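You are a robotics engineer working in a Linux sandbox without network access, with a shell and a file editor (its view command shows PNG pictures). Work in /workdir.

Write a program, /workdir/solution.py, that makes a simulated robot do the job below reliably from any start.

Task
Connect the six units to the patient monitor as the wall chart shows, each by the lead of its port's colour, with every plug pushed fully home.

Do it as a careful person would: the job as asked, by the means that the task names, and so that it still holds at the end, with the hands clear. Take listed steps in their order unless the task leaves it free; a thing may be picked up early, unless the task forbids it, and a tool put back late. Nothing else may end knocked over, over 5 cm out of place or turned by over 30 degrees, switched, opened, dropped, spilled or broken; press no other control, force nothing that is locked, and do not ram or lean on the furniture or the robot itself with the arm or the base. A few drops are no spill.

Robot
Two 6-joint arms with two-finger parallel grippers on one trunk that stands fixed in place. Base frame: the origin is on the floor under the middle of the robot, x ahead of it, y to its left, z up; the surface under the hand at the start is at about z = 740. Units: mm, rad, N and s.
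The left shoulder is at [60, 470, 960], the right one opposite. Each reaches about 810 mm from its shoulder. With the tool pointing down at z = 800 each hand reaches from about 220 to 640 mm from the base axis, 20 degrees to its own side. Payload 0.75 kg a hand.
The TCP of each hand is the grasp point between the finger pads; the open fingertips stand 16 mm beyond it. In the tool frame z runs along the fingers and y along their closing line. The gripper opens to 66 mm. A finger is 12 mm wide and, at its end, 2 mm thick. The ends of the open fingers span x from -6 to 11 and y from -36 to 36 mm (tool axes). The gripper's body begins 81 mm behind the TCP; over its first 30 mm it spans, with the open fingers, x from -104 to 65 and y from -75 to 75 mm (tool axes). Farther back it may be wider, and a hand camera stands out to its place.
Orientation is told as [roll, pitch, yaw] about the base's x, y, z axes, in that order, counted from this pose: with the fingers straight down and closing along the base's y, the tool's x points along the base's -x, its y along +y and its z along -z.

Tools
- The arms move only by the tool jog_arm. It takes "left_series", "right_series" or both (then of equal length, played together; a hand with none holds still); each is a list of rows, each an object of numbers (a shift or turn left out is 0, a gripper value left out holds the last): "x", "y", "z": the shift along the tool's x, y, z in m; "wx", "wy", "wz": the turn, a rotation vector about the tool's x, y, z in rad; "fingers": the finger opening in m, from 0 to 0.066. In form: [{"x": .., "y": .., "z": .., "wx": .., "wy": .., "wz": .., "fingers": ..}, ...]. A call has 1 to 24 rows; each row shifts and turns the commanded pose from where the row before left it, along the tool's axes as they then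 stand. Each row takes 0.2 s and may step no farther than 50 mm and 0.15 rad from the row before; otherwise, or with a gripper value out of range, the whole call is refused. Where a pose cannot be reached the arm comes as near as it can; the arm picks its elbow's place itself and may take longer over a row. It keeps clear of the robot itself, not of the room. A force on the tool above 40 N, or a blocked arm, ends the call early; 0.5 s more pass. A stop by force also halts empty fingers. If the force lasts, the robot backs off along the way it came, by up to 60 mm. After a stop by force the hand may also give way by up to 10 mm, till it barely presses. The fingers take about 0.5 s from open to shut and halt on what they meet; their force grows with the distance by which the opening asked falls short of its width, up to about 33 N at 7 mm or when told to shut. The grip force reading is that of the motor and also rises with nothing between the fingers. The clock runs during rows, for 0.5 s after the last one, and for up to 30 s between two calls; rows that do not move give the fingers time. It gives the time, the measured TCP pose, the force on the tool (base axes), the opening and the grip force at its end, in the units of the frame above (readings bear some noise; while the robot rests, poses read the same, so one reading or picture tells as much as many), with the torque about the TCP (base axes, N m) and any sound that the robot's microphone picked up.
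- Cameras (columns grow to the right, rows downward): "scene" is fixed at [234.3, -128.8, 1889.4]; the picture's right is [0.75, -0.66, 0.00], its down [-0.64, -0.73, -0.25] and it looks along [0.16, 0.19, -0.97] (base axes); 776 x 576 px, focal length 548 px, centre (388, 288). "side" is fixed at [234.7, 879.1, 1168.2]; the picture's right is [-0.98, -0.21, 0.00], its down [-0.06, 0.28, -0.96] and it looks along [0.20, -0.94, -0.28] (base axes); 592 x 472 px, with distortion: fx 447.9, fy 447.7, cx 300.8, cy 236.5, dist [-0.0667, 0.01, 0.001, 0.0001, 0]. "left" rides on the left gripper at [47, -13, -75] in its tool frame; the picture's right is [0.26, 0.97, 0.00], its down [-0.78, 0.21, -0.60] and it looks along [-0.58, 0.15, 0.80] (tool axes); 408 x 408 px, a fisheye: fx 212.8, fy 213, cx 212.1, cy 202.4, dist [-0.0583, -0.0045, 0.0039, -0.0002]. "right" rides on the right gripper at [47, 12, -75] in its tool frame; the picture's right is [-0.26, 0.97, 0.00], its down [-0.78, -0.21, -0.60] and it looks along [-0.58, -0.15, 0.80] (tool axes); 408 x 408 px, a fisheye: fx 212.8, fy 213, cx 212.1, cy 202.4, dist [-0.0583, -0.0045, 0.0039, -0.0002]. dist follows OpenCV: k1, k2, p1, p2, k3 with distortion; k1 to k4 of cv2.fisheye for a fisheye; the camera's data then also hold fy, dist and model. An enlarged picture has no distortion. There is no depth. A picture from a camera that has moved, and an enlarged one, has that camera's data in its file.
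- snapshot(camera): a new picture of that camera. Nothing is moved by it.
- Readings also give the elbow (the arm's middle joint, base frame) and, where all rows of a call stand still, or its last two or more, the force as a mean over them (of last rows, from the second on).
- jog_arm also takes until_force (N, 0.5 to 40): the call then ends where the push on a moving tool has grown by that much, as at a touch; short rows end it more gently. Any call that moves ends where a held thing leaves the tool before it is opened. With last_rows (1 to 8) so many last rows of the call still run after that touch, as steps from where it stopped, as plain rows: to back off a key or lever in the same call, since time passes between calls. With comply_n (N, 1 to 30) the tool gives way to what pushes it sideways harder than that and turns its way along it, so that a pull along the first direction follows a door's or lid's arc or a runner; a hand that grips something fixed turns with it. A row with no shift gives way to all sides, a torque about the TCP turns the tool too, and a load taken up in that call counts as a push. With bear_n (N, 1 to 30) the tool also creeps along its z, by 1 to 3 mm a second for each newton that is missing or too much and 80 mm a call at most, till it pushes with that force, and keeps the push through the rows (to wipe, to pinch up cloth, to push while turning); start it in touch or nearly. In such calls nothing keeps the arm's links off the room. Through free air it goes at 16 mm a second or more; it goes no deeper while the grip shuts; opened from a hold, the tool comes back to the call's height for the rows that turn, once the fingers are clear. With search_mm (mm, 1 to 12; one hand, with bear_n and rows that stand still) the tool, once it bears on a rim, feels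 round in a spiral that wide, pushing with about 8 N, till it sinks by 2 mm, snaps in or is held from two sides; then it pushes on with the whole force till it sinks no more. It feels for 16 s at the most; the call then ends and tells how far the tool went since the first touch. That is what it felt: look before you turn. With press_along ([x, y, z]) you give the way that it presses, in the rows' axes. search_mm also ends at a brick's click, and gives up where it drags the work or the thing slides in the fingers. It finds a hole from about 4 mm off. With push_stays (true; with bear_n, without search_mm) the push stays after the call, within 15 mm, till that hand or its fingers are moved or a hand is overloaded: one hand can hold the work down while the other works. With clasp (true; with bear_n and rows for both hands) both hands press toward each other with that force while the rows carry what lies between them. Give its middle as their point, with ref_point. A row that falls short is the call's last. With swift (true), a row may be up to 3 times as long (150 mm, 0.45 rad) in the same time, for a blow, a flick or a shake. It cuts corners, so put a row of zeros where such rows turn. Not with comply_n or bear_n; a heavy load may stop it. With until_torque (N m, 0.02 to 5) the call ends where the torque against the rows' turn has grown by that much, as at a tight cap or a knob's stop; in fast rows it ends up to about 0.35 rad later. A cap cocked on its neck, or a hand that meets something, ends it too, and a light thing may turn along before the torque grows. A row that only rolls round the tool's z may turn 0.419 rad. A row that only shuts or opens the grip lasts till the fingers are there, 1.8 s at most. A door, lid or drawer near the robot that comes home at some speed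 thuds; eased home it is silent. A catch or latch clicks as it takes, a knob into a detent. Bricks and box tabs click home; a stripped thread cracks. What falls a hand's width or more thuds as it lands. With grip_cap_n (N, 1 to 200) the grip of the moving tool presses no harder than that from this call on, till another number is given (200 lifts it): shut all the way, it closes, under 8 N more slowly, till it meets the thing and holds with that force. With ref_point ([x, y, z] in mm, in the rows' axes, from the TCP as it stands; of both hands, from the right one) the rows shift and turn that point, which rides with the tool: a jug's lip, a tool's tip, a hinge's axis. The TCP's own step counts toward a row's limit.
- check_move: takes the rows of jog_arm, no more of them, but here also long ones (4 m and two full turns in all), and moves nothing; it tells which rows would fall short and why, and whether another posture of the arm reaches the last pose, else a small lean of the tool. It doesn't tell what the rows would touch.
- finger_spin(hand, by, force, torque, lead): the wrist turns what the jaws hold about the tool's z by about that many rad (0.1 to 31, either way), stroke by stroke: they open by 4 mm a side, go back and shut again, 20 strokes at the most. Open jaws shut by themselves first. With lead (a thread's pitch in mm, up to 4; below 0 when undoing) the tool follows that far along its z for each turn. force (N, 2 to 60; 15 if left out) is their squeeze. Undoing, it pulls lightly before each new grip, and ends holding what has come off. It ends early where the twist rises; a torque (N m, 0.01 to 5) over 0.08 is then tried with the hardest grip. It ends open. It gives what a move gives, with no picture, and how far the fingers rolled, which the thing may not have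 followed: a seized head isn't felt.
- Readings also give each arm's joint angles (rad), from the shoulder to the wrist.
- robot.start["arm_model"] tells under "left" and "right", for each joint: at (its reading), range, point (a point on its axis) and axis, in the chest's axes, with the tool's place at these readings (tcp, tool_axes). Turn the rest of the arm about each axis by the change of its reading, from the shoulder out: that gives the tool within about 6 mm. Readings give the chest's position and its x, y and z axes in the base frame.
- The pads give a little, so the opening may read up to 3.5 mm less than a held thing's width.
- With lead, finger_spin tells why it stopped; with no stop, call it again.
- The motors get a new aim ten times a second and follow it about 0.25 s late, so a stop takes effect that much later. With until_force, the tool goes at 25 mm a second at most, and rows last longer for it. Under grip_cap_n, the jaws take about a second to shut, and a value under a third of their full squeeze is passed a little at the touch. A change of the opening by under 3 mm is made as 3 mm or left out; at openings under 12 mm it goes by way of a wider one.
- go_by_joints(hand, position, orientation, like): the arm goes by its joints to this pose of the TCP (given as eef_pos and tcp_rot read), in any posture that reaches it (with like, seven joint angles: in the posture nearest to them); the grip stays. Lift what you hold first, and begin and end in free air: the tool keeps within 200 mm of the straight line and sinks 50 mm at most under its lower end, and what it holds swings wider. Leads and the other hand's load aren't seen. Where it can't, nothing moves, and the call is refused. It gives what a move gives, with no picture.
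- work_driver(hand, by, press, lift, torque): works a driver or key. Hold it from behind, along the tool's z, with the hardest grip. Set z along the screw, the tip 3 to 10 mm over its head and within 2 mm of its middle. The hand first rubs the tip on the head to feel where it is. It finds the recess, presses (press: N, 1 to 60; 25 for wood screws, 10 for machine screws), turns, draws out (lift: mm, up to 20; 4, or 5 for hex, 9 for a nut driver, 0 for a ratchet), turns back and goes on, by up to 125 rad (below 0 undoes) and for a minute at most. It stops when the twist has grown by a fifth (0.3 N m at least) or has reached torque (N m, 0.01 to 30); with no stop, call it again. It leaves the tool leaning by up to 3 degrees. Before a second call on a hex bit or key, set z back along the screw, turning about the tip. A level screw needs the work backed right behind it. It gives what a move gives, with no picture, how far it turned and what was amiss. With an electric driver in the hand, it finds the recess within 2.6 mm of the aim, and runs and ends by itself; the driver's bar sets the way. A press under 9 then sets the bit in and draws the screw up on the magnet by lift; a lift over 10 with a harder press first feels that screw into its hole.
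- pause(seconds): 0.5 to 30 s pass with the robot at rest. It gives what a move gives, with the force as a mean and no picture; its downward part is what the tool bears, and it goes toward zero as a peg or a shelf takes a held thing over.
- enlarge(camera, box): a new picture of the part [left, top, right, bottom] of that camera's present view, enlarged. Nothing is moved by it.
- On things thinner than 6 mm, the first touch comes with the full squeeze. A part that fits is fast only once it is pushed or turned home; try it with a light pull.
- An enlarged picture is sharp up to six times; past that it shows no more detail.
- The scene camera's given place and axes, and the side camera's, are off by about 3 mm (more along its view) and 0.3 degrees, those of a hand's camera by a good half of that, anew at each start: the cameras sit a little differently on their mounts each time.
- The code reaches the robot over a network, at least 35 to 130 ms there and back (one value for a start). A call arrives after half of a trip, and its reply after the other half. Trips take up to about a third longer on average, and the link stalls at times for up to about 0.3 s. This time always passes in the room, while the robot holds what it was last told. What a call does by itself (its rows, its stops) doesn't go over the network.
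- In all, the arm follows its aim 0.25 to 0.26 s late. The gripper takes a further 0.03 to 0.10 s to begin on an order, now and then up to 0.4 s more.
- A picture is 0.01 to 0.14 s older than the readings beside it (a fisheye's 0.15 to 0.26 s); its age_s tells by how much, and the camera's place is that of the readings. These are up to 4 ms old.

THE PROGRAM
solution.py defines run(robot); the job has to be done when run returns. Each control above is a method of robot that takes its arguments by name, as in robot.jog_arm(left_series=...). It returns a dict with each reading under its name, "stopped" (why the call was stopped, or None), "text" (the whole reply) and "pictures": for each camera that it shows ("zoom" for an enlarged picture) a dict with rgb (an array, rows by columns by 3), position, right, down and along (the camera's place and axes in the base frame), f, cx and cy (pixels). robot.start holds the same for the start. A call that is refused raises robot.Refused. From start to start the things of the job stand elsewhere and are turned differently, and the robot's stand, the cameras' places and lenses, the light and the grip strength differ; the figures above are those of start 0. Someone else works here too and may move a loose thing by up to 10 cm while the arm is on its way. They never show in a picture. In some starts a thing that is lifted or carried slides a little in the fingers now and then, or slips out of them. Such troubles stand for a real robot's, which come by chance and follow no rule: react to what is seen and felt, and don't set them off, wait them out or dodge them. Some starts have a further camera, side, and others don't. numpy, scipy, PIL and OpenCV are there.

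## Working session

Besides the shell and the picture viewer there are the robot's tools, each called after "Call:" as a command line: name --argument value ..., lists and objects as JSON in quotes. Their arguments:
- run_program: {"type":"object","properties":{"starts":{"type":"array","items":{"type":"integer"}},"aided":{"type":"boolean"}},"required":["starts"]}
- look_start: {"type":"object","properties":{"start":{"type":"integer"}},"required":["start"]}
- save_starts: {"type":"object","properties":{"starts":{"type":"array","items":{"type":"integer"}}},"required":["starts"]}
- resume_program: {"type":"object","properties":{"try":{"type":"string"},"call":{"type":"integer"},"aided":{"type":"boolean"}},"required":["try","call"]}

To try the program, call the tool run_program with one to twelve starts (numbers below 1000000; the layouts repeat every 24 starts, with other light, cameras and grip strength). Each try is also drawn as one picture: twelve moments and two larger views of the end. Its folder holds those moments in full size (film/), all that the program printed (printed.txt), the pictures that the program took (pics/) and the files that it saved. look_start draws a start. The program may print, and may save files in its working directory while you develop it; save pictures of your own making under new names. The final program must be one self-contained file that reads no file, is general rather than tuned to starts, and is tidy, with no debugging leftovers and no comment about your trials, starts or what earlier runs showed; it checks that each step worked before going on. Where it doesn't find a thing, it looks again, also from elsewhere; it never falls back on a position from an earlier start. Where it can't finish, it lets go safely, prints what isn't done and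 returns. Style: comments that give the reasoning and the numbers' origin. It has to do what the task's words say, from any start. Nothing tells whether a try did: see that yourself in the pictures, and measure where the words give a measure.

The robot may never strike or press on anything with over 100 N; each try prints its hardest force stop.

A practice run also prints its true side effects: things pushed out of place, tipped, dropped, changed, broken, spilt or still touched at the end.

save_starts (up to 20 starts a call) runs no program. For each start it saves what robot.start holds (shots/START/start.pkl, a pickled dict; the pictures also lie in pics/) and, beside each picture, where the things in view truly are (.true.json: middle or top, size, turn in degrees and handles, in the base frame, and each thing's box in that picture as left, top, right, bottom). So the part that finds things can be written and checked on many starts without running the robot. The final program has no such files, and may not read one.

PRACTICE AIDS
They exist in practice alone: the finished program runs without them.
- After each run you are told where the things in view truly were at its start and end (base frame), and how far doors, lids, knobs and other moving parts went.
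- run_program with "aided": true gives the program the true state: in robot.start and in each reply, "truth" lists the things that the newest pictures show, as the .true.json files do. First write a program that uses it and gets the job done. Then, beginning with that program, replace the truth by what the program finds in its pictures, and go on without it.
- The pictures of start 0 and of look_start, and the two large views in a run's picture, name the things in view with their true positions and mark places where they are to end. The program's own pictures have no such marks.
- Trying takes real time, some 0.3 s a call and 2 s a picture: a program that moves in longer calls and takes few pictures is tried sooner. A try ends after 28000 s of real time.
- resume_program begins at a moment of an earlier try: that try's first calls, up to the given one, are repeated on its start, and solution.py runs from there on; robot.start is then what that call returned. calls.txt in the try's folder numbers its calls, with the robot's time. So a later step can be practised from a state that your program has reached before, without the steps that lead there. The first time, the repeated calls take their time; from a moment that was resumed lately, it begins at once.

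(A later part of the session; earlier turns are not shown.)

```bash
cd /workdir && cat src/m7_job.py
```

```text
from m6_ways import *

# ---------------------------------------------------------------- the job
USUAL_ORDER = 'orange', 'yellow', 'blue', 'red', 'black', 'green'  # on each side, from the units towards the robot
AIMS = ((0, 0), (0, 0), (0, 1.5), (0, -1.5))  # mm off the port's middle, try by try
# A tip that has found its hole slides in by 4 mm before its catch resists; the green one by 8, a jack by 12.
FOUND = {'yellow': 6., 'red': 2., 'blue': 2., 'green': 4., 'black': 2., 'orange': 6.}


class Askew(Trouble):
    """The plug sits in the fingers so that it cannot go on."""


def fuse(T, cov, fit):
    """The belief (T, cov) after a fit that started from it."""
    info, pull = fit.evidence()
    cov = np.linalg.inv(np.linalg.inv(cov) + info)
    return nudge(T, cov @ (pull + info @ offset(T, fit.pose))), cov


def close(A, B, shift, angle):
    d = offset(A, B)
    return norm(d[:3]) < shift and norm(d[3:]) < angle


def between_pads(held, opening):
    """The pads centre a plug and turn it along themselves. Shut to under 15 mm, they hold it by its broad faces."""
    axis = held[:3, 0]
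    held = frame(turn(np.cross(axis, unit(axis * [1, 0, 1]))) @ held[:3, :3], held[:3, 3] * [1, 0, 1])
    return held if opening > 15 else rolled(squared(held, 0), -np.copysign(np.pi / 2, off_pads(held)))


def crowded(view, plug):
    """Whether something lies where the fingertips shut on a plug: things have sharp edges, shadows have not."""
    P = apply(level(plug), lattice(np.r_[-9:8], np.r_[-21:-11, 12:22], [-4]).reshape(17, 2, 10, 3))
    light = np.log(view.sample(view.project(P), cv2.blur(view.rgb, (3, 3))) + 15)
    steps = np.hypot(light[2:, :, 1:-1] - light[:-2, :, 1:-1], light[1:-1, :, 2:] - light[1:-1, :, :-2]).max(-1)
    steps *= crosses_box(apply(inv(plug), view.eye), apply(inv(plug), P[1:-1, :, 1:-1]), [0, 0, 0], BODY + 2) > 1
    note('beside', np.sort(steps.ravel())[-10].round(2))  # DEV
    return (steps > .5).sum() >= 10


def crossed(view, plug, colour):
    """Whether a cable of a colour is seen over a plug, or close beside it, for more than a plug's width."""
    P = apply(level(plug), lattice(np.r_[-14:24], np.r_[-16:17], [BODY[2]]).reshape(38, 33, 3))
    seen = view.inside(view.project(P)) & ~view.behind_fingers(view.project(P), 5)
    return cv2.erode(np.float32(view.cover(P, colour, .4) * seen), np.ones((3, 3))).sum() > 60


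class Job(Leads):
    def __init__(self, robot):
        super().__init__(robot)
        self.task = None    # (colour, device) of the plug in hand
        self.target = None  # the pose of the plug that is being gone for
        self.proud = set()  # plugs that are in, but stand off their plates
        self.strayed = {}   # for each lead, whether it lay far from its own side when its turn came
        self.on_top = set()  # the leads that have been laid over others
        self.tugs = collections.Counter()

    def insist(self, step, *arguments):
        return any(self.attempt(step, *arguments) for _ in range(3))

    def prepare(self):
        """Whether both arms could be calibrated on the monitor; the units are then looked for."""
        for arm in self.arms:
            self.insist(arm.command, PARK)
        if not all(self.insist(self.calibrate, arm) for arm in self.arms):
            return False
        for side in (-1, 1, -1, 1):
            self.attempt(self.find_units, side)
        self.colours = [colour for colour in COLOURS if colour in self.devices]
        save(self)  # DEV
        return True

    def back_up_devices(self):
        """Of the units on one side, those that stand farthest out go first, as they are in the way of the others."""
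        for _ in range(2):
            if self.attempt(self.back_up_monitor):
                break
            self.attempt(self.find_device, 'blue', 'monitor')
        self.backed = self.devices['monitor']
        for colour in sorted(self.colours, key=lambda colour: (self.devices[colour][1, 3] * self.busy.side < 0,
                                                               -self.slack(colour))):
            note('slack', colour, '%.0f' % self.slack(colour))  # DEV
            if self.slack(colour) > 8:
                self.attempt(self.back_up, colour)

    def find_leads(self):
        fits = {colour: [] for colour in COLOURS}
        for y in self.busy.side * np.array([440, 240, 0, -240, -440]):
            self.overlook(y)
            for colour in COLOURS:
                self.spot_plugs(colour, fits[colour])
        if self.runs_into_unit('black'):
            self.draped.add('black')

    def draw_off(self, colour):
        """A loop that lies on top of a unit hangs across its port, and would catch on its corner."""
        save(self)  # DEV
        self.locate(colour)
        plug, way = self.way_off(colour)
        note('ROUND', colour, 'off', eul(plug).round(), way.arm.hand, np.round(way.grip), eul(way.spot)[[0, 1, 5]].round())  # DEV
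        self.task = colour, 'monitor'
        self.grasp(colour, self.hover(colour, plug, way), way)
        self.deliver(*self.task, way)
        self.on_top.add(colour)
        self.attempt(self.locate, colour)

    def lift_clear(self, colour, plugs):
        """A short lead that is linked with a long one would drag it across the table. Lifted, it sheds it."""
        save(self)  # DEV
        plug, way, path = self.way_aloft(colour, plugs)
        note('ROUND', colour, 'aloft', eul(plug).round(), way.arm.hand, np.round(way.grip), eul(way.spot)[[0, 1, 5]].round())  # DEV
        self.task = colour, 'monitor'
        self.grasp(colour, self.hover(colour, plug, way), way)
        way.arm.glide(raised(way.arm.pose, LIFT))
        way.arm.swing(path, stride=22, rest=3)
        self.set_down(*self.task, way)
        self.on_top.add(colour)
        self.strayed[colour] = False  # with the inner plug taken first, the other is not dragged
        self.attempt(self.locate, colour)

    def unlink(self):
        """Both short leads are looked at before either is moved, as one may come to lie across the other."""
        linked = {colour: self.linked_plugs(colour) for colour in SHORT if colour in set(self.colours) - self.on_top}
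        for colour in filter(linked.get, linked):
            self.lift_clear(colour, linked[colour])

    def sort_leads(self):
        """Puts the leads in the order that disturbs the others least: a lead drags the plugs that lie in its loop, and
        its cable comes to hang over those that lie between it and its ports. One that has been laid on top of another
        of its length would itself be dragged by that one.

        Else the short leads go first, as they end up inside the arcs of the long ones; then the side whose arm is
        farther from the monitor, as its plugs may have to be laid out for the other arm.
        """
        def within(corners, other):
            return sum(ramp(depth_in(corners, T), -25, 0) for T in self.loose[other]) if corners else 0

        harm, far_side = collections.Counter(), -np.sign(apply(self.bench, [-155, 0, 0])[1])
        for colour, other in itertools.permutations(self.colours, 2):
            length = 150 if colour in SHORT else 250  # of the lead, laid double
            loop = [apply(T, [x, 0, 0]) for T in self.loose[colour] for x in (0, -length)]
            harm[colour, other] += within(loop + self.arc(colour), other) + within(loop, other)
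            if colour in self.on_top and (colour in SHORT) == (other in SHORT):
                harm[other, colour] += 5 if colour in SHORT else 4 * within(loop, other)
        note('harm', {a[:3] + '>' + b[:3]: round(float(h), 1) for (a, b), h in harm.items() if h})  # DEV
        usual = sorted(self.colours, key=lambda c: (c not in SHORT and self.side(c) != far_side, USUAL_ORDER.index(c)))
        self.colours = min(itertools.permutations(usual),
                           key=lambda order: round(sum(harm[pair] for pair in itertools.combinations(order, 2)), 1))
        note('ORDER', self.colours)  # DEV

    def hover(self, colour, plug, way):
        """Goes over a plug and gives its pose as seen from there; a look from straight above cannot tell its roll."""
        self.travel(way.arm, way.q, opening=way.grip.opening(plug))
        fit = fit_loose(way.arm.view(plug[:3, 3], 40), colour, plug, self.behind_seats)
        note('standoff', fit.hits, '%.2f' % fit.share, eul(inv(plug) @ fit.pose).round(1), eul(fit.pose).round())  # DEV
        if fit.share < .5 or fit.hits < 45:
            raise Trouble(f'the {colour} plug is no longer where it was')
        return fit

    def grasp(self, colour, fit, way):
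        arm, grip = way.arm, way.grip
        plug, cov = fuse(fit.pose, spread(3, 3, 2, .1, .1, .1), fit)
        if crowded(fit.view, plug):
            grip = grip._replace(clear=max(grip.clear, OVER_CABLE))
        arm.glide(shifted(grip.pose(plug, self.table), 14 * grip.leaning(plug)[:3, 2]), rest=2, fingers=grip.opening(plug))
        fit = Fit(arm.view(plug[:3, 3], 26), plug, cov + spread(.7, .7, .7, .015, .015, .015), plug_model(colour))
        note('near', fit.hits, '%.2f' % fit.share, eul(inv(plug) @ fit.pose).round(1), eul(fit.pose).round(1))  # DEV
        self.shut_on(arm, colour, fit.pose if fit.share > .5 else plug, grip)
        self.loose[colour] = [T for T in self.loose[colour] if norm((T - plug)[:3, 3]) > 15]

    def reach_down(self, arm, tool):
        """Friction can take the hand 5 mm astray, so that a finger lands on the plug; it then comes down in steps."""
        def arrived():
            return arm.pose[2, 3] - tool[2, 3] < 5.5

        arm.creep(tool)
        if arrived():
            return close(arm.pose, tool, 1.3, .03) or arm.creep(tool)
        down = frame(turn([0, np.pi / 2, 0]), tool[:3, 3])
        arm.relax()
        Push(arm, inv(tool) @ down, down).line_up((30, 24, 19, 15, 10, 5, 0))
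        note('STEPWISE', eul(inv(tool) @ arm.pose).round(1))  # DEV
        if not arrived():
            raise Trouble('something lies under the fingers')

    def shut_on(self, arm, colour, plug, grip):
        """The pads give by 1 to 1.4 mm; less means that a cable is pinched too, and the plug is taken higher up. A body
        that is taken over its corners may roll onto its faces."""
        self.reach_down(arm, grip.pose(plug, self.table))
        held = inv(arm.pose) @ plug
        arm.grip(0)
        note('shut', arm.opening, 'of %.1f' % grip.width, grip.clear)  # DEV
        if arm.opening > grip.width - .85 and grip.clear < OVER_CABLE:
            arm.grip(grip.width + 5)
            return self.shut_on(arm, colour, plug, grip._replace(clear=OVER_CABLE))
        if not 11.5 < arm.opening < grip.width:
            raise Trouble(f'the fingers shut on {arm.opening:.0f} mm, not on the {colour} plug alone')
        arm.held = between_pads(held, arm.opening)

    def inspect(self, arm, colour):
        """Sees how the plug now sits in the fingers; gives whether that is much as it was."""
        view, before = arm.view(apply(arm.pose, arm.held[:3, 3]), 28), arm.held
        guess = between_pads(before, arm.opening)
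        rolls = [0] if abs(np.sin(2 * off_pads(guess))) < .12 else np.radians([0, -12, 12, -24, 24, -36, 36])
        fit = max((fit_held(view, colour, rolled(guess, roll)) for roll in rolls), key=lambda fit: fit.share)
        note('in hand', fit.hits, '%.2f' % fit.share, eul(inv(arm.held) @ inv(view.tool) @ fit.pose).round(1), arm.opening)  # DEV
        if arm.opening < 11 or fit.share < .6:
            raise Trouble(f'the {colour} plug is not seen in the fingers')
        arm.held = inv(view.tool) @ fit.pose
        return close(before, arm.held, 3, .05)

    def carry(self, arm, colour, options):
        """Takes the first of the options for carry_path that is free, and gives the last pose of it. The plug never
        sits quite as planned, so the way may come 3 mm closer to things than the plan did."""
        for option, leeway in itertools.product(options, (0, 3)):
            path = self.carry_path(arm, colour, arm.q, *option, leeway)
            if path:
                arm.swing(path, stride=30, rest=3)
                return option[2][-1]
        raise Askew(f'no free way for the {colour} plug')

    def let_go(self, arm):
        arm.relax()
        arm.grip(max(RELEASE_OPENING, min(arm.opening + 6, 40)))
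        arm.held = None
        ways_out = [raised(along(arm.pose, 0, 0, -back), up) for back, up in ((25, 25), (45, 0), (0, 40))]
        free = self.free(arm, 0, [arm.q])
        arm.glide(max(ways_out, key=lambda T: bool(path := arm.follow(arm.q, [T])) and free(np.array(path)).all()), rest=2)

    def set_down(self, colour, name, way):
        """Sets a held plug on the way's spot. There it is let go, or the hand pivots on it: in a grip of 3 N it cannot
        spring away, yet the table keeps it level. If it has tipped up all the same, the hand would meet the monitor, so
        the fingers open just enough for it to drop flat."""
        arm = way.arm
        held, goal, onward = self.landing(colour, arm.held, way.spot)
        arm.glide(self.carry(arm, colour, [(held, goal, onward)]) @ inv(held), rest=2)
        if not way.then:
            self.loose[colour].append(way.spot)
            return self.let_go(arm)
        plug = upright([*(arm.pose @ held)[:2, 3], self.table + BODY[2]], yaw_of(arm.pose @ held))
        tool = way.then.pose(plug, self.table)
        tool = shifted(tool, plug[:3, 0] * (apply(arm.pose - tool, PAD) @ plug[:3, 0]))
        arm.grip(0, 3)
        arm.glide(raised(tool, 2))
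        self.reach_down(arm, tool)
        arm.held = between_pads(inv(arm.pose) @ plug, arm.opening)
        note('pivoted', arm.opening, arm.reply[arm.hand + '_gripper_force'], eul(inv(tool) @ arm.pose).round(1))  # DEV
        arm.grip(0)
        self.inspect(arm, colour)
        if name == 'monitor' and (arm.pose @ arm.held)[2, 0] > .06:
            note('RESEAT')  # DEV
            arm.grip(way.then.width + 4)
            self.shut_on(arm, colour, plug, way.then)

    def tug(self, colour):
        """Draws a plug that cannot be found or grasped onto the open table by its cable. One that is not seen at all
        is taken to lie beyond the stretch of cable that is farthest from the other end."""
        self.tugs[colour] += 1
        ends = self.seats(colour) + self.loose[colour] or [self.port(colour, colour)]
        plug = self.target
        strands = self.strands(colour, (ends[-1] if plug is None else plug)[:3, 3])
        if plug is None and strands:
            last = max(strands, key=lambda T: norm((T - ends[0])[:3, 3]) - T[0, 3])
            plug = shifted(last, 50 * unit((last - ends[0])[:3, 3] * [1, 1, 0]))
        strand, way = self.way_by_cable(colour, self.floor() if plug is None else plug, strands)
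        note('TUG', colour, eul(plug).round(), eul(strand).round(), way.arm.hand, np.round(way.grip), eul(way.spot).round())  # DEV
        arm, move = way.arm, (way.spot - strand)[:3, 3]
        self.travel(arm, way.q, opening=22)
< truncated lines 271-318 >
...d push.tip[0] > FOUND[colour] + 2:
                break
            if arm.snapped:
                length = 2
            elif made < 1.2 and force > 2 and push.tip[0] < FOUND[colour] + (force > 15):
                return False
            elif made < 1.5:
                force, length = force + (5 if force < 15 else 3), 1.5
            else:
                length = 4 if force < 12 else 1.5
        return arm.snapped or push.tip[0] > FOUND[colour]

    def leave(self, push, colour, name):
        """Lets go of a plug in its port; a tip that went deeper than it is long has slid the device."""
        self.devices[name] = along(self.devices[name], max(0, push.tip[0] - TIP[colour] - 1.5))
        self.home.add((colour, name))
        (self.proud.discard if push.arm.snapped else self.proud.add)((colour, name))
        self.let_go(push.arm)

    def plug_in(self, arm, colour, name):
        for aim in AIMS:
            for _ in range(3):
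                seat = self.carry(arm, colour, self.approaches(arm, arm.held, colour, name))
                if self.inspect(arm, colour):
                    break
            else:
                raise Askew(f'the {colour} plug keeps slipping')
            self.sight_port(arm, colour, name)
            save(self)  # DEV
            nose = along(for_port(colour, arm.held), BODY[0] + TIP[colour])
            push = Push(arm, nose, rolled(along(self.port(colour, name), 0, *aim), roll_of(seat)))
            push.line_up((GAP, 19, 14, 10, 6, 2))
            entered = self.press(push, colour, name)
            note('HOME' if arm.snapped else 'STUCK' if entered else 'MISSED', colour, name, push.tip.round(1), 'roll %.0f' % np.degrees(roll_of(seat)))  # DEV
            if entered:  # pulling back now would drag the device along
                self.leave(push, colour, name)
                return arm.snapped or self.check(colour, name)
            arm.view(apply(arm.pose, arm.held[:3, 3]), 40)  # DEV
            push.withdraw(GAP)
        raise Trouble(f'the {colour} plug did not go into the {label(name)}')

    def check(self, colour, name):
        """Looks whether a plug sits against its plate. One that has not snapped in, or stands off in two looks, is
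        pushed again; one whose colour is missing in two looks is no longer counted."""
        key, gone, off, pushes = (colour, name), 0, 0, 0
        for look in range(10):
            view = self.find_device(colour, name, (0, 60, -60)[look % 3])
            seat = along(self.port(colour, name), -BODY[0])
            fit = fit_seated(view, colour, seat)
            gap = -offset(seat, fit.pose)[0]
            body = view.cover(apply(fit.pose, lattice((-12, -9, -6, -3), (-5, 0, 5), [0])), colour, .75).mean()
            note('CHECK', colour, name, fit.hits, '%.2f' % fit.share, eul(inv(seat) @ fit.pose).round(1), '%.2f' % body)  # DEV
            if fit.share < .55:
                gone += body < .3
                if gone == 2:
                    return self.home.discard(key)
            elif gap < (1.9 if pushes else 1.4) and (pushes or key not in self.proud):  # at its catch: 2.3 mm or more
                return self.proud.discard(key)
            elif pushes == 5:
                return
            elif (off := off + 1) > 1 or key in self.proud:
                self.proud.add(key)
                self.push_again(colour, name, fit, pushes)
                off, pushes = 0, pushes + 1

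    def square_up(self, push, name):
        """Swings a unit by its plug, about the corner that bears on the rail, until it stands flush."""
        skew = self.skew(name)
        corner, steps = along(self.devices[name], DEPTH, -HALF_WIDTH * np.sign(skew)), int(abs(skew) / .05) + 1
        swing = corner @ upright([0, 0, 0], -skew / steps) @ inv(corner)
        for _ in range(steps):
            push.line, self.devices[name] = swing @ push.line, swing @ self.devices[name]
            push.step(.5, 7)
        push.step(.5, 12)
        push.line = along(push.line, 0, push.tip[1])
        note('SQUARED %.1f' % np.degrees(skew))  # DEV

    def push_again(self, colour, name, fit, count):
        """The arm whose shoulder is nearer the port's axis pushes straighter; at the monitor the arms take turns, as
        each cocks the plug its own way. A hand that cannot lean with a rolled plug takes it over its corners."""
        self.task, roll = (colour, name), np.degrees(roll_of(fit.pose))
        square = min((0, 90, -90), key=lambda across: abs(roll + across)) if colour in ROUND else 0
        grips = [Grip(tilt, False, square - share * (roll + square), OVER_CABLE)
                 for share in (0, .5, 1) for tilt in (45, 52)]
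        arms = sorted(self.arms, key=lambda arm: abs(apply(inv(level(fit.pose)), SHOULDER[arm.hand])[1]),
                      reverse=name == 'monitor' and count % 2 == 1)
        ways = [way for arm in arms for way, _ in self.grasps(fit.pose, grips, [arm])]
        if not ways:
            raise Trouble(f'the {colour} plug in the {label(name)} cannot be reached')
        arm, grip = ways[0].arm, ways[0].grip
        self.travel(arm, ways[0].q, opening=grip.opening(fit.pose))
        plug = Fit(arm.view(fit.pose[:3, 3], 35), fit.pose, spread(1.5, 1.5, 1.5, .05, .01, .01), plug_model(colour, True)).pose
        arm.glide(shifted(grip.pose(plug, self.table), 12 * grip.leaning(plug)[:3, 2]), rest=2)
        self.shut_on(arm, colour, plug, grip)
        nose = along(arm.held, BODY[0] + TIP[colour])
        tip = arm.pose @ nose
        push = Push(arm, nose, along(tip, -offset(self.port(colour, name), tip)[0]))
        if name != 'monitor' and abs(self.skew(name)) > .02 and push.strongest(HALF_WIDTH / DEPTH) < 40:
            self.square_up(push, name)
        self.press(push, colour, name, 2 + 3 * count)
        note('AGAIN', colour[:3] + '/' + name[:3], 'home' if arm.snapped else 'stuck')  # DEV
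        self.leave(push, colour, name)

    def pairs(self, colour, plugs):
        """(plug, device) in the order to be tried. A lead lies as a U and ends as one, so the left plug belongs in
        the left port. The monitor comes first, unless the lead has strayed: either way the other plug then trails on
        the side of its own port, and the two strands never cross. A long lead keeps to that order even with the wrong
        plug, or its other plug would end up under its own cable."""
        outward = np.mean([self.outward(colour, T) for T in plugs])
        strayed = self.strayed.setdefault(colour, outward < (20 if colour in SHORT else 190))
        names = [name for name in ('monitor', colour)[::-1 if strayed else 1] if (colour, name) not in self.home]
        if len(plugs) == 2:
            a, b = plugs
            lies_as_u = norm((a - b)[:3, 3]) < 100 and a[:3, 0] @ b[:3, 0] > 0
            a_is_left = np.cross((a + b)[:3, 0], (a - b)[:3, 3])[2] > 0 if lies_as_u else a[1, 3] > b[1, 3]
            plugs = [a, b] if a_is_left == (self.devices[names[0]][1, 3] > self.devices[names[1]][1, 3]) else [b, a]
        return list(zip(2 * plugs, names) if colour in SHORT else zip(plugs, 2 * names[:1]))

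    def way_down(self, arm, colour, name, pivot):
        arguments = colour, arm.pose @ arm.held, name, [(Way(arm, None, None), arm.held, arm.q)]
        return pivot and self.way_by_pivot(*arguments) or self.way_by_release(*arguments)

    def lift(self, arm, colour, name, spot=None):
        """Lifts a plug over the cables that hang from the ports; less, if none is in its way and it is either bound
        for a spot on the table or the first of a short lead."""
        line = np.linspace(arm.pose, self.port(colour, name) if spot is None else spot, 30)
        crosses = any(depth_in(arc, T) > -10 for arc in self.arcs() for T in line)
        low = spot is not None or colour in SHORT and not self.seats(colour)
        arm.glide(raised(arm.pose, LIFT if low and not crosses else PORT_HEIGHT + 5))

    def deliver(self, colour, name, way):
        """Takes a plug that has just been grasped along its way. One that the cable twists in the fingers is set down
        and gripped anew."""
        arm = way.arm
        self.lift(arm, colour, name, way.spot)
        for _ in range(3):
            try:
                if way.spot is not None:
                    self.set_down(colour, name, way)
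                    if not way.then:
                        return
                    self.lift(arm, colour, name)
                return self.plug_in(arm, colour, name)
            except Askew:  # pivoting mends neither a slide nor a grip by the wrong faces
                way = self.way_down(arm, colour, name, apply(inv(arm.held), PAD)[0] < 4 and arm.opening > 15)
                note('ASKEW', way and eul(way.spot).round())  # DEV
                if not way:
                    break
        raise Trouble(f'the {colour} plug sits askew in the fingers')

    def connect(self, colour):
        """Takes one of a lead's plugs to its port; or, where it cannot go there as it lies, to a better spot."""
        self.target = None
        if not self.attempt(self.settle, colour, colour) and (colour, colour) not in self.home:
            raise Trouble(f'the {colour} unit is not ready for its plug')
        pairs = self.pairs(colour, self.locate(colour))
        self.target = pairs[0][0]
        if self.under_cables(self.target[:3, 3], 15) and self.tugs[colour] < 2:  # the hand would lift that cable too
            return self.tug(colour)
        # A long lead that has strayed was dragged by its loop, and may still be hooked round another. Taking one plug
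        # 440 mm out draws the other through.
        hooked = self.strayed[colour] and colour not in SHORT and not self.seats(colour)
        for plug, name in pairs:
            self.task = colour, name
            for _ in range(3):
                self.target = plug
                way = (hooked and not on_side(colour, plug) and self.way_by_pivot(colour, plug, name, beyond=440)
                       or self.way(colour, plug, name))
                if not way:
                    break
                note('WAY' if way.spot is None else 'ROUND', colour, name, eul(plug).round(), way.arm.hand, np.round(way.grip), '' if way.spot is None else eul(way.spot)[[0, 1, 5]].round(), 'pivot' * bool(way.then))  # DEV
                fit = self.hover(colour, plug, way)
                if self.tugs[colour] < 2 and any(crossed(fit.view, fit.pose, c) for c, _ in self.home if c != colour):
                    note('CROSSED')  # DEV
                    return self.tug(colour)
                if close(plug, fit.pose, 10, .17):
                    self.grasp(colour, fit, way)
                    return self.deliver(colour, name, way)
                plug = fit.pose
        self.target = pairs[0][0]
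        raise Trouble(f'the {colour} plug lies out of reach')

    def recover(self):
        """Frees the hand after trouble: a plug that is still held is laid on the open table."""
        arm = self.busy or self.arms[0]
        arm.relax()
        if arm.held is not None and arm.opening > 11:
            colour, name = self.task
            tip = apply(inv(self.port(colour, name)) @ arm.pose @ arm.held, [BODY[0] + TIP[colour], 0, 0])
            if tip[0] > FOUND[colour] + 2 and norm(tip[1:]) < 8:
                self.home.add(self.task)
                self.proud.add(self.task)
                self.let_go(arm)
                return self.check(colour, name)
            arm.grip(0)
            way = self.way_down(arm, colour, name, False) or next((
                Way(arm, None, None, spot) for spot, _ in self.spots(colour, arm.pose @ arm.held, name)
                if self.carry_path(arm, colour, arm.q, *self.landing(colour, arm.held, spot), 3)), None)
            if way:
                return self.set_down(colour, name, way)
        if arm.pose[2, 3] < self.table + 60 or arm.opening < 20:
            self.let_go(arm)

    def attempt(self, step, *arguments):
        """Whether a step went through; if not, the hand is freed."""
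        try:
            step(*arguments)
            return True
        except Trouble as trouble:
            trouble_seen(self, trouble)  # DEV
        for _ in range(3):
            try:
                self.recover()
                break
            except Trouble as further:
                note('FURTHER', further)  # DEV
        return False

    def take_stock(self, colour):
        """A lead that does not go straight in may have dragged others, and with them what they are plugged into."""
        for other in sorted(self.colours, key=lambda other: -self.busy.side * self.devices[other][1, 3]):
            if (other, other) in self.home and other != colour:
                self.attempt(self.find_device, other, other)
        self.attempt(self.settle, colour, 'monitor')

    def connect_lead(self, colour):
        """Two troubles in a row mean that the plug lies badly, so it is then drawn elsewhere by its cable."""
        troubles = 0
        for _ in range(9):
            before = len(self.seats(colour))
            if before == 2:
                return
            save(self)  # DEV
            troubles = 0 if self.attempt(self.connect, colour) else troubles + 1
            self.rounds[colour] = (self.rounds[colour] + 1) * (len(self.seats(colour)) == before)
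            if troubles >= 2 and len(self.seats(colour)) < 2:
                save(self)  # DEV
                self.attempt(self.tug, colour)
            if troubles or len(self.seats(colour)) == before and self.home:
                self.take_stock(colour)

    def connect_all(self):
        """A lead may catch on one that is in already, so at the end every plug is looked at once more."""
        for _ in range(3):
            for colour in self.colours:
                self.connect_lead(colour)
            save(self)  # DEV
            self.attempt(self.settle, 'blue', 'monitor')
            for key in sorted(self.home, key=lambda key: -self.busy.side * self.port(*key)[1, 3]):
                self.attempt(self.check, *key)
            if len(self.home - self.proud) == 2 * len(self.colours):
                return

    def finish(self):
        for arm in sorted(self.arms, key=lambda arm: arm is not self.busy):
            if arm.held is not None:
                self.attempt(self.let_go, arm)
            self.insist(self.travel, arm, PARK)
        for colour in COLOURS:
            for name in ('monitor', colour):
                if (colour, name) not in self.home - self.proud:
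                    print(f'Not done: the {colour} lead is not home in the {label(name)}.')


def run(robot):
    job = Job(robot)
    if job.prepare():
        job.insist(job.find_leads)
        for colour in sorted(job.draped.intersection(job.colours)):
            job.insist(job.draw_off, colour)
        job.insist(job.unlink)
        job.back_up_devices()
        job.sort_leads()
        job.connect_all()
    job.finish()
```

```bash
cd /workdir && sed -n 268,322p src/m7_job.py; cat src/m5_scene.py
```

```text
        note('TUG', colour, eul(plug).round(), eul(strand).round(), way.arm.hand, np.round(way.grip), eul(way.spot).round())  # DEV
        arm, move = way.arm, (way.spot - strand)[:3, 3]
        self.travel(arm, way.q, opening=22)
        for height in (20, 8):
            middle = raised(strand, 2.5 - BODY[2])[:3, 3]
            seen = [apply(inv(strand), T[:3, 3]) for T in find_shapes(arm.view(middle, 35), CABLE_SHAPE, colour, middle, 40, self.hidden)
                    if abs(T[:3, 0] @ strand[:3, 0]) > .8]
            if seen:
                strand = along(strand, 0, min(seen, key=norm)[1])
            elif height == 20:
                raise Trouble(f'the {colour} cable is no longer where it was')
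            arm.glide(raised(way.grip.pose(strand, self.table), height), rest=2)
        self.reach_down(arm, raised(way.grip.pose(strand, self.table), -1.5))
        arm.grip(0)
        note('cable', arm.opening)  # DEV
        held, goal, onward = self.landing(colour, inv(arm.pose) @ strand, shifted(strand, move))
        arm.glide(raised(arm.pose, LIFT))
        arm.glide(raised(self.carry(arm, colour, [(held, goal, onward)]) @ inv(held), 6), rest=2)
        self.let_go(arm)

    def sight_port(self, arm, colour, name):
        def covered(view, P):
            T = inv(view.tool @ arm.held)
            return self.behind_seats(view, P) | (crosses_box(apply(T, view.eye), apply(T, P), [0, 0, 0], BODY + 1) < 1)
        for side, up in ((0, 0), (18, 10), (0, 25), (-36, 0)):  # plug, finger or cable may hide the plate
            if side or up:
                arm.glide(raised(along(arm.pose, 0, arm.side * side), up), rest=3)
            view = arm.view(self.port(colour, name)[:3, 3], 60 if name == 'monitor' else 40)
            if self.sight(view, colour, name, 30, covered):
                return
        raise Trouble(f'the {colour} port of the {label(name)} was not seen')

    def press(self, push, colour, name, daring=2):
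        """Pushes a plug in, harder whenever it stalls, until it is home, the device gives way or the hand is about to
        touch the monitor. Gives whether its tip found the hole. It snaps 2 mm before it is home."""
        # A unit that stands askew bears on the rail by one corner; a push towards that corner does not turn it, and
        # one that slants past its corners would swing it round. From 20 N on it would rear up, so it is held down.
        light = name != 'monitor'
        skew = self.skew(name) * light
        slant = -HALF_WIDTH / DEPTH * np.sign(skew) * ramp(abs(skew), .02, .06)
        most = min(36, push.strongest(HALF_WIDTH / DEPTH) + daring) if light else 36
        note('skew %.1f most %.0f' % (np.degrees(skew), most))  # DEV
        arm, force, length = push.arm, 2, 4
        monitor = [box(self.devices['monitor'], *MONITOR, 0)]
        while force < most and push.tip[0] < 100 and clearance(arm, arm.q, monitor, arm.opening)[0] > .5:
            last = arm.snapped
            try:  # the lead for the next step presses too, and the robot stops at a reading of 40 N
                made = push.step(length if norm(arm.force) < 28 else .5, force, slant, light * max(0, force - 14) / 4)
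            except Trouble:
                break
            if last or norm(arm.force) > 37 or norm(push.tip[1:]) > 6 and push.tip[0] > FOUND[colour] + 2:
                break
            if arm.snapped:
                length = 2
            elif made < 1.2 and force > 2 and push.tip[0] < FOUND[colour] + (force > 15):
from m4_room import *

# ---------------------------------------------------------------- the bench
STAND = box(np.eye(4), [-400, -610, 0], [182, 610, 834], 8)  # the slab that carries the arms
OPEN = 66.
UNIT_PLACES = np.r_[-130:140:3.], np.r_[-620:-140:3., 140:620:3.]  # where units are looked for, beside the monitor
MONITOR = [0, -121, -40], [112, 121, 172]  # its corners, from the middle of its ports
DEPTH, HALF_WIDTH = 110., 34.  # of a unit
TOP = {'red': 116, 'blue': 92, 'yellow': 116, 'orange': 88, 'green': 66, 'black': 66}  # over the port, with cuff or button
PARK = np.array([0., -.45, 1.75, 0., 1.5, 0.])               # drawn back, clear of the bench and of the other arm


def label(name):
    return name if name == 'monitor' else name + ' unit'


def sight_pose(arm, eye, target, towards, roll):
    """The tool pose that puts the camera at eye and the target in the direction towards (tool axes)."""
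    line = unit(target - eye)
    level = unit(np.cross([0, 0, 1], line))
    R = turn(roll * line) @ Rotation.align_vectors([line, level], [unit(towards), [0, 1, 0]], [1e4, 1])[0].as_matrix()
    return frame(R, eye - R @ arm.mount[:3, 3])


def cables_before(view, device):
    """The colours that cross the upper part of a unit's face. Black cannot be told from its lettering."""
    P = apply(device, lattice([0], np.r_[-40:41], np.r_[18:61]).reshape(81, -1, 3))
    seen = view.inside(view.project(P)) & ~view.behind_fingers(view.project(P))
    return {colour for colour in HUE if cv2.erode(np.float32(view.cover(P, colour) * seen), np.ones((3, 3))).sum() > 15}


def is_port(view, colour, plate):
    """The side of a plug can pass for a plate; a true one has a plug before it, or shows all its edges and its hole."""
    if view.cover(apply(plate, lattice((-24, -19, -14), (-5, 0, 5), [0])), colour, .75).mean() > .4:
        return True
    filled = view.cover(apply(plate, lattice([0], (-1, 0, 1), (-1, 0, 1))), colour).mean() > .7 and colour != 'black'
    return not filled and Fit(view, plate, spread(1, 1, .5, .003, .003, .02), device_model(colour)).share > .85


class Bench:
    """What is known of the monitor and the units, and moves that keep clear of them."""

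    def __init__(self, robot):
        self.arms = [Arm(robot, hand) for hand in SHOULDER]
        self.calibration = Calibration(self.arms)
        self.devices = self.calibration.devices
        self.rng = np.random.default_rng(1)
        self.colours = []    # of the units, once they have been looked for
        self.busy = None     # the arm that is out over the bench
        self.home = set()    # (colour, device) of the plugs that are in
        self.draped = set()  # the leads whose loops lie on a unit
        self.backed = None   # the monitor's pose once it stands against the rail

    @property
    def table(self):
        return self.calibration.table

    @property
    def bench(self):
        """The frame along which rail and wall run."""
        return self.devices['monitor'] if self.backed is None else self.backed

    def port(self, colour, name):
        return along(self.devices[name], 0, ROW[colour] if name == 'monitor' else 0)

    def seats(self, colour=None):
        """Poses of the plugs that are in."""
        return [along(self.port(*key), -BODY[0]) for key in sorted(self.home) if colour in (None, key[0])]

    def obstacles(self, margin):
        boxes = [STAND, box(np.eye(4), [-100, -900, 0], [1200, 900, self.table - 4], margin)]
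        if 'monitor' not in self.devices:
            return boxes + [box(np.eye(4), [440, -900, 0], [1200, 900, 960], margin)]
        boxes += [box(self.devices['monitor'], *MONITOR, margin), box(self.bench, [130, -900, -40], [400, 900, 900], 0)]
        boxes += [box(T, [-30, -9, -7], BODY, min(margin, 12)) for T in self.seats()]
        if self.colours:
            return boxes + [box(self.devices[c], [0, -35, -40], [112, 35, TOP[c]], margin) for c in self.colours]
        return boxes + [box(self.bench, [-50, -700, -40], [200, 700, 112], margin)]

    def hidden(self, view, P):
        """Whether a device stands between the camera and the points."""
        covered = np.zeros(P.shape[:-1], bool)
        for name, T in self.devices.items():
            centre, half = ([57, 0, 65], [55, 120, 105]) if name == 'monitor' else ([57, 0, 10], [55, 34, 50])
            covered |= crosses_box(apply(inv(T), view.eye), apply(inv(T), P), centre, half) < 1
        return covered

    def behind_seats(self, view, P):
        covered = np.zeros(P.shape[:-1], bool)
        for T in self.seats():
            covered |= crosses_box(apply(inv(T), view.eye), apply(inv(T), P), [0, 0, 0], BODY + 2) < 1
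        return covered

    def free(self, arm, margin, ends=(), opening=None, held=None, leeway=0.):
        """A test of postures. The margin shrinks towards the ends of a move, which may lie close to things; a move
        that begins in touch with something may go no deeper."""
        boxes, opening, tcps = self.obstacles(margin), opening or arm.opening, [links(arm.hand, q)[3] for q in ends]
        if ends:
            leeway = max(leeway, 1 - clearance(arm, ends[0], boxes, opening, held, 0)[0])

        def test(qs):
            share = np.min([np.ones(len(qs))] + [norm(links(arm.hand, qs)[3] - tcp) / 150 for tcp in tcps], 0)
            return arm.within(qs, .03) & (clearance(arm, qs, boxes, opening, held, share) > -leeway)
        return test

    def travel(self, arm, q, margin=25, opening=None):
        self.use(arm)
        for margin in (margin, margin / 3):
            route = plan(arm.q, q, self.free(arm, margin, [arm.q, q], min(arm.opening, opening or OPEN)), self.rng)
            if route:
                return arm.swing(route, rest=3, fingers=opening)
        raise Trouble(f'no free way for the {arm.hand} arm')

    def use(self, arm):
        """One arm at a time is out over the bench."""
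        if self.busy not in (None, arm):
            self.travel(self.busy, PARK)
        self.busy = arm

    def arms_for(self, point):
        """The arm on the point's side first; near the middle, the one that is out already."""
        return sorted(self.arms, key=lambda arm: -arm.side * point[1] - 200 * (arm is self.busy))

    def viewpoints(self, arm, target, low, high, count, margin, roll=.3):
        """Postures from which the camera, somewhere in the box low to high, sees the target past the fingers."""
        options = []
        for _ in range(count):
            towards = np.array([5, 0, 16]) - arm.mount[:3, 3] + self.rng.uniform([0, -12, 0], [18, 12, 0])
            T = sight_pose(arm, self.rng.uniform(low, high), target, towards, self.rng.uniform(-roll, roll))
            options += [q for q in arm.postures(T) if abs(q[4]) > .25]
        options = np.reshape(options, (-1, 6))
        return options[self.free(arm, margin, opening=OPEN)(options)] if len(options) else options

    def calibrate(self, arm, wanted=7):
        """Sights the monitor from the postures that tell most about the arm's errors."""
        count = 0
        for aside in np.resize([0, 110, -110, 200, -200], 2 * wanted):
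            if count < 2:
                target = apply(self.devices['monitor'], [0, 0, 50]) if self.devices else np.array([520., aside, 820])
                options = self.viewpoints(arm, target, [170, -120, 960], [260, 120, 1060], 20, 70)
                q = min(options, key=lambda q: norm(q - arm.q) - 3 * np.sign(q[4]))
            else:
                monitor = self.devices['monitor']
                target = apply(monitor, [0, 0, 55])
                options = self.viewpoints(arm, target, target + [-330, -230, 30], target + [-170, 230, 220], 80, 50, 1.)
                precision = np.linalg.inv(spread(.7, .7, .7, .003, .003, .003))
                q = max(options, key=lambda q: np.linalg.slogdet(
                    np.eye(6) + precision @ self.calibration.doubt('monitor', arm, q))[1] - .1 * norm(q - arm.q))
            self.travel(arm, q, 45)
            view = arm.view(target, 170 if count == 0 else 135)
            guess = find_row(view, self.table + PORT_HEIGHT)
            if guess is None:
                note('no row')  # DEV
                continue
            view.balance(apply(guess, lattice([0], np.r_[-100:101:4], np.r_[18:42:4])), 1 / (count + 1))
            fit = Fit(view, guess, spread(8, 4, 4, .07, .07, .07), device_model('monitor'))
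            note(arm.hand, q, fit.hits, '%.2f' % fit.share, eul(fit.pose))  # DEV
            if fit.share > .7 and fit.hits > 200:
                self.calibration.add('monitor', fit)
                note('     ', np.degrees(arm.offsets), eul(self.devices['monitor']), self.table)  # DEV
                count += 1
                if count == wanted:
                    return
        if count < 4:
            raise Trouble('the monitor was not found')

    def face(self, target, low, high):
        """Turns a camera on a target, by the nearest free posture that has it in a box relative to the target. What
        lies close before a shoulder can only be seen more steeply."""
        for nearer, count, arm in itertools.product((1, .7, .4), (30, 200), self.arms_for(target)):
            options = self.viewpoints(arm, target, *target + np.multiply([low, high], [nearer, 1, 1]), count, 30)
            if len(options):
                self.travel(arm, min(options, key=lambda q: norm(q - arm.q) - 3 * np.sign(q[4])), opening=OPEN)
                return arm
        raise Trouble('the cameras find no place to look from')

    def find_units(self, side):
        """Looks along one side of the monitor, further views following only while a unit is missing. A shadow can pass
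        for the black plate, so that has to show in a second, nearer view too."""
        def fit_plate(view, colour, guess):
            fit = Fit(view, guess, spread(3, 3, 1, .004, .004, .2), device_model(colour))
            note(colour, fit.hits, '%.2f' % fit.share, eul(inv(monitor) @ fit.pose))  # DEV
            return fit if fit.share > .7 and fit.hits > 55 else None

        monitor = self.devices['monitor']
        for y, x in ((240, -250), (370, -250), (170, -170), (300, -170), (450, -220), (540, -250), (280, -300)):
            if sum((T[1, 3] - monitor[1, 3]) * side > 100 for T in self.devices.values()) == 3:
                return
            target = apply(monitor, [-15, side * y, 0])
            view = self.face(target, [x - 30, -60, 150], [x + 30, 60, 200]).view(target, 125)
            for colour in sorted(set(COLOURS) - set(self.devices), reverse=True):
                guess = find_plate(view, monitor, colour, *UNIT_PLACES, self.port(colour, 'monitor'))
                if guess is None or any(abs((T - guess)[:3, 3] @ monitor[:3, 1]) < 50 for T in self.devices.values()):
                    continue
                fit = fit_plate(view, colour, guess)
                if fit and colour == 'black':
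                    target = apply(monitor, np.minimum(apply(inv(monitor), guess[:3, 3]), [0, np.inf, 0]))
                    arm = self.face(target, [-200, -40, 110], [-150, 40, 200])
                    fit = fit_plate(arm.view(guess[:3, 3], 70), colour, fit.pose)
                if fit:
                    self.calibration.add(colour, fit)
                    self.draped |= cables_before(view, fit.pose)

    def guesses(self, view, colour, name, reach):
        """Rough poses of a device within reach of where it was. A lead can swing a unit round, and its plug then shows
        best which way it faces."""
        def near_other(view, P):
            return norm((P - other[:3, 3])[..., :2]) < 40

        port, guesses = self.port(colour, name), []
        other = self.devices.get(colour, np.eye(4)) if name == 'monitor' else self.port(colour, 'monitor')
        for yaw in (0, .6, -.6, 1.1, -1.1) if reach > 60 and name != 'monitor' else [0]:
            found = find_plate(view, port @ upright([0, 0, 0], yaw), colour, np.r_[-reach:reach:3.], np.r_[-reach:reach:1.5], other)
            guesses += [] if found is None else [found @ inv(port) @ self.devices[name]]
        if name == 'monitor':
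            row = find_row(view, self.table + PORT_HEIGHT)
            turned = [nudge(T, np.r_[yaw * ROW[colour], 0, 0, 0, 0, yaw]) for T in guesses for yaw in (.2, -.2, .4, -.4)]
            return [self.devices[name]] + guesses + [row] * (row is not None) + turned * (reach > 60)
        if (colour, name) in self.home:
            for hint in find_shapes(view, PLUG_SHAPE, colour, port[:3, 3], reach + 40, near_other)[:2]:
                plug = fit_loose(view, colour, hint, near_other).pose
                if abs((plug - port)[2, 3]) < 10:
                    guesses.append(along(upright(view.on_level(view.project(plug[:3, 3]), port[2, 3]), yaw_of(plug)), BODY[0]))
        return guesses

    def sight(self, view, colour, name, reach, hidden):
        """Whether the view shows a device within reach of where it was; if so, the device is placed anew."""
        before, yaws = self.devices[name], (.01, .06, .2) if name == 'monitor' else (.08, .3)
        for guess, yaw in itertools.product(self.guesses(view, colour, name, reach), yaws):
            self.devices[name] = guess  # with the plugs that hide part of it
            fit = Fit(view, guess, spread(4, 2.5, 1, .003, .003, yaw), device_model(name), hidden)
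            note('port', name, fit.hits, '%.2f' % fit.share, eul(inv(before) @ fit.pose))  # DEV
            if fit.hits > 40 and fit.share > .62 and ((name, name) not in self.home or is_port(view, colour, fit.pose)):
                self.devices[name] = level(fit.pose)
                return True
        self.devices[name] = before
        return False

    def find_device(self, colour, name, aside=0):
        """Looks for a device where it was, then more widely and from elsewhere."""
        target = self.port(colour, name)[:3, 3]
        for reach, back, side in ((45, 150, aside), (120, 230, 0), (150, 220, 120), (150, 220, -120)):
            view = self.face(target, [-back - 40, side - 35, 150], [-back, side + 35, 200]).view(target, reach + 20)
            if self.sight(view, colour, name, reach, self.behind_seats):
                return view
        raise Trouble(f'the {colour} port of the {label(name)} was not found')

    def skew(self, name):
        return wrap(yaw_of(self.devices[name]) - yaw_of(self.bench))

    def slack(self, name):
        """How far a device stands before the rail; all are equally deep. A unit may bear on it by one corner."""
        corners = lattice([DEPTH], np.array([-1, 1]) * (MONITOR[1][1] if name == 'monitor' else HALF_WIDTH), [0])
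        gaps = DEPTH - apply(inv(self.bench) @ self.devices[name], corners)[:, 0]
        return gaps.max() if name == 'monitor' else gaps.min()

    def fingertips_before(self, line, opening):
        """Brings a hand's fingertips before a device's face, ready to push along a line."""
        options = []
        for (rank, arm), tilt in itertools.product(enumerate(self.arms_for(line[:3, 3])), np.radians([45, 55, 35])):
            nose = frame((turn([0, -tilt, 0]) @ DOWN).T, [0, 0, 15.5])  # between the fingertips' front corners
            for q in arm.postures(along(line, -30) @ inv(nose)):
                path = arm.follow(q, [along(line, -8) @ inv(nose)])
                if path and self.free(arm, 3, opening=opening)(np.array(path)).all():
                    cost = norm(q - arm.q) + 25 * max(0, .4 - abs(q[4])) + 8 * abs(tilt - np.pi / 4) + 4 * rank
                    options.append((cost + 20 * (not arm.follow(q, [along(line, 45) @ inv(nose)])), arm, nose, q))
        if not options:
            raise Trouble('a device that stands off the rail cannot be reached')
        _, arm, nose, q = min(options, key=lambda option: option[0])
        self.travel(arm, q, opening=opening)
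        push = Push(arm, nose, line)
        push.line_up((16, 9, 2))
        return push

    def back_up_monitor(self):
        """Slides the monitor against the rail: pushed at an outer port it turns away at 14 N, and a plug takes up to
        25. Its ends are pushed by turns; each push brings the other end forward by a third as much."""
        ahead = np.median([yaw_of(T) for T in self.devices.values()])
        side = 1 if yaw_of(self.devices['monitor']) > ahead else -1
        for count in range(7):
            line = along(self.devices['monitor'], 0, 72 * side, 20)  # above the plugs
            push, force = self.fingertips_before(line, 18), 11
            while force < 21 and norm(push.arm.force) < 30 and push.tip[0] < 35:
                made = push.step(2, force)
                force += 3 if made < 1.5 else -1.5 * (made > 5)  # at speed it would strike the rail
            made = max(0, push.tip[0])
            note('backed monitor', push.tip.round(1))  # DEV
            push.withdraw(40)
            if made > 2:  # it turns about a point some 135 mm from the push
                self.devices['monitor'] = along(line @ upright([made, 0, 0], -side * made / 135), 0, -72 * side, -20)
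                self.find_device('blue', 'monitor')
            if count and made < 6:
                return
            side = -side

    def back_up(self, colour):
        """Slides a unit straight back until the rail holds it: it gives way to 2 N."""
        height = 13 * ((colour, colour) in self.home)  # just above its plug
        push = self.fingertips_before(raised(self.devices[colour], height), 30)
        while push.tip[0] < 130 and (push.step(8, 3) > 3 or push.step(2.5, 7) > 1.2):
            pass
        self.devices[colour] = along(push.line, max(0, push.tip[0] - 1), 0, -height)
        note('backed', colour, push.tip, 'slack %.0f' % self.slack(colour))  # DEV
        push.withdraw(40)

    def settle(self, colour, name):
        """Finds a device anew, and backs it up if a lead has drawn it off the rail."""
        self.find_device(colour, name)
        if name == 'monitor' and self.slack(name) > 15:
            self.back_up_monitor()
        elif name != 'monitor' and self.slack(name) > (25 if (colour, name) in self.home else 8):
            self.back_up(name)
```

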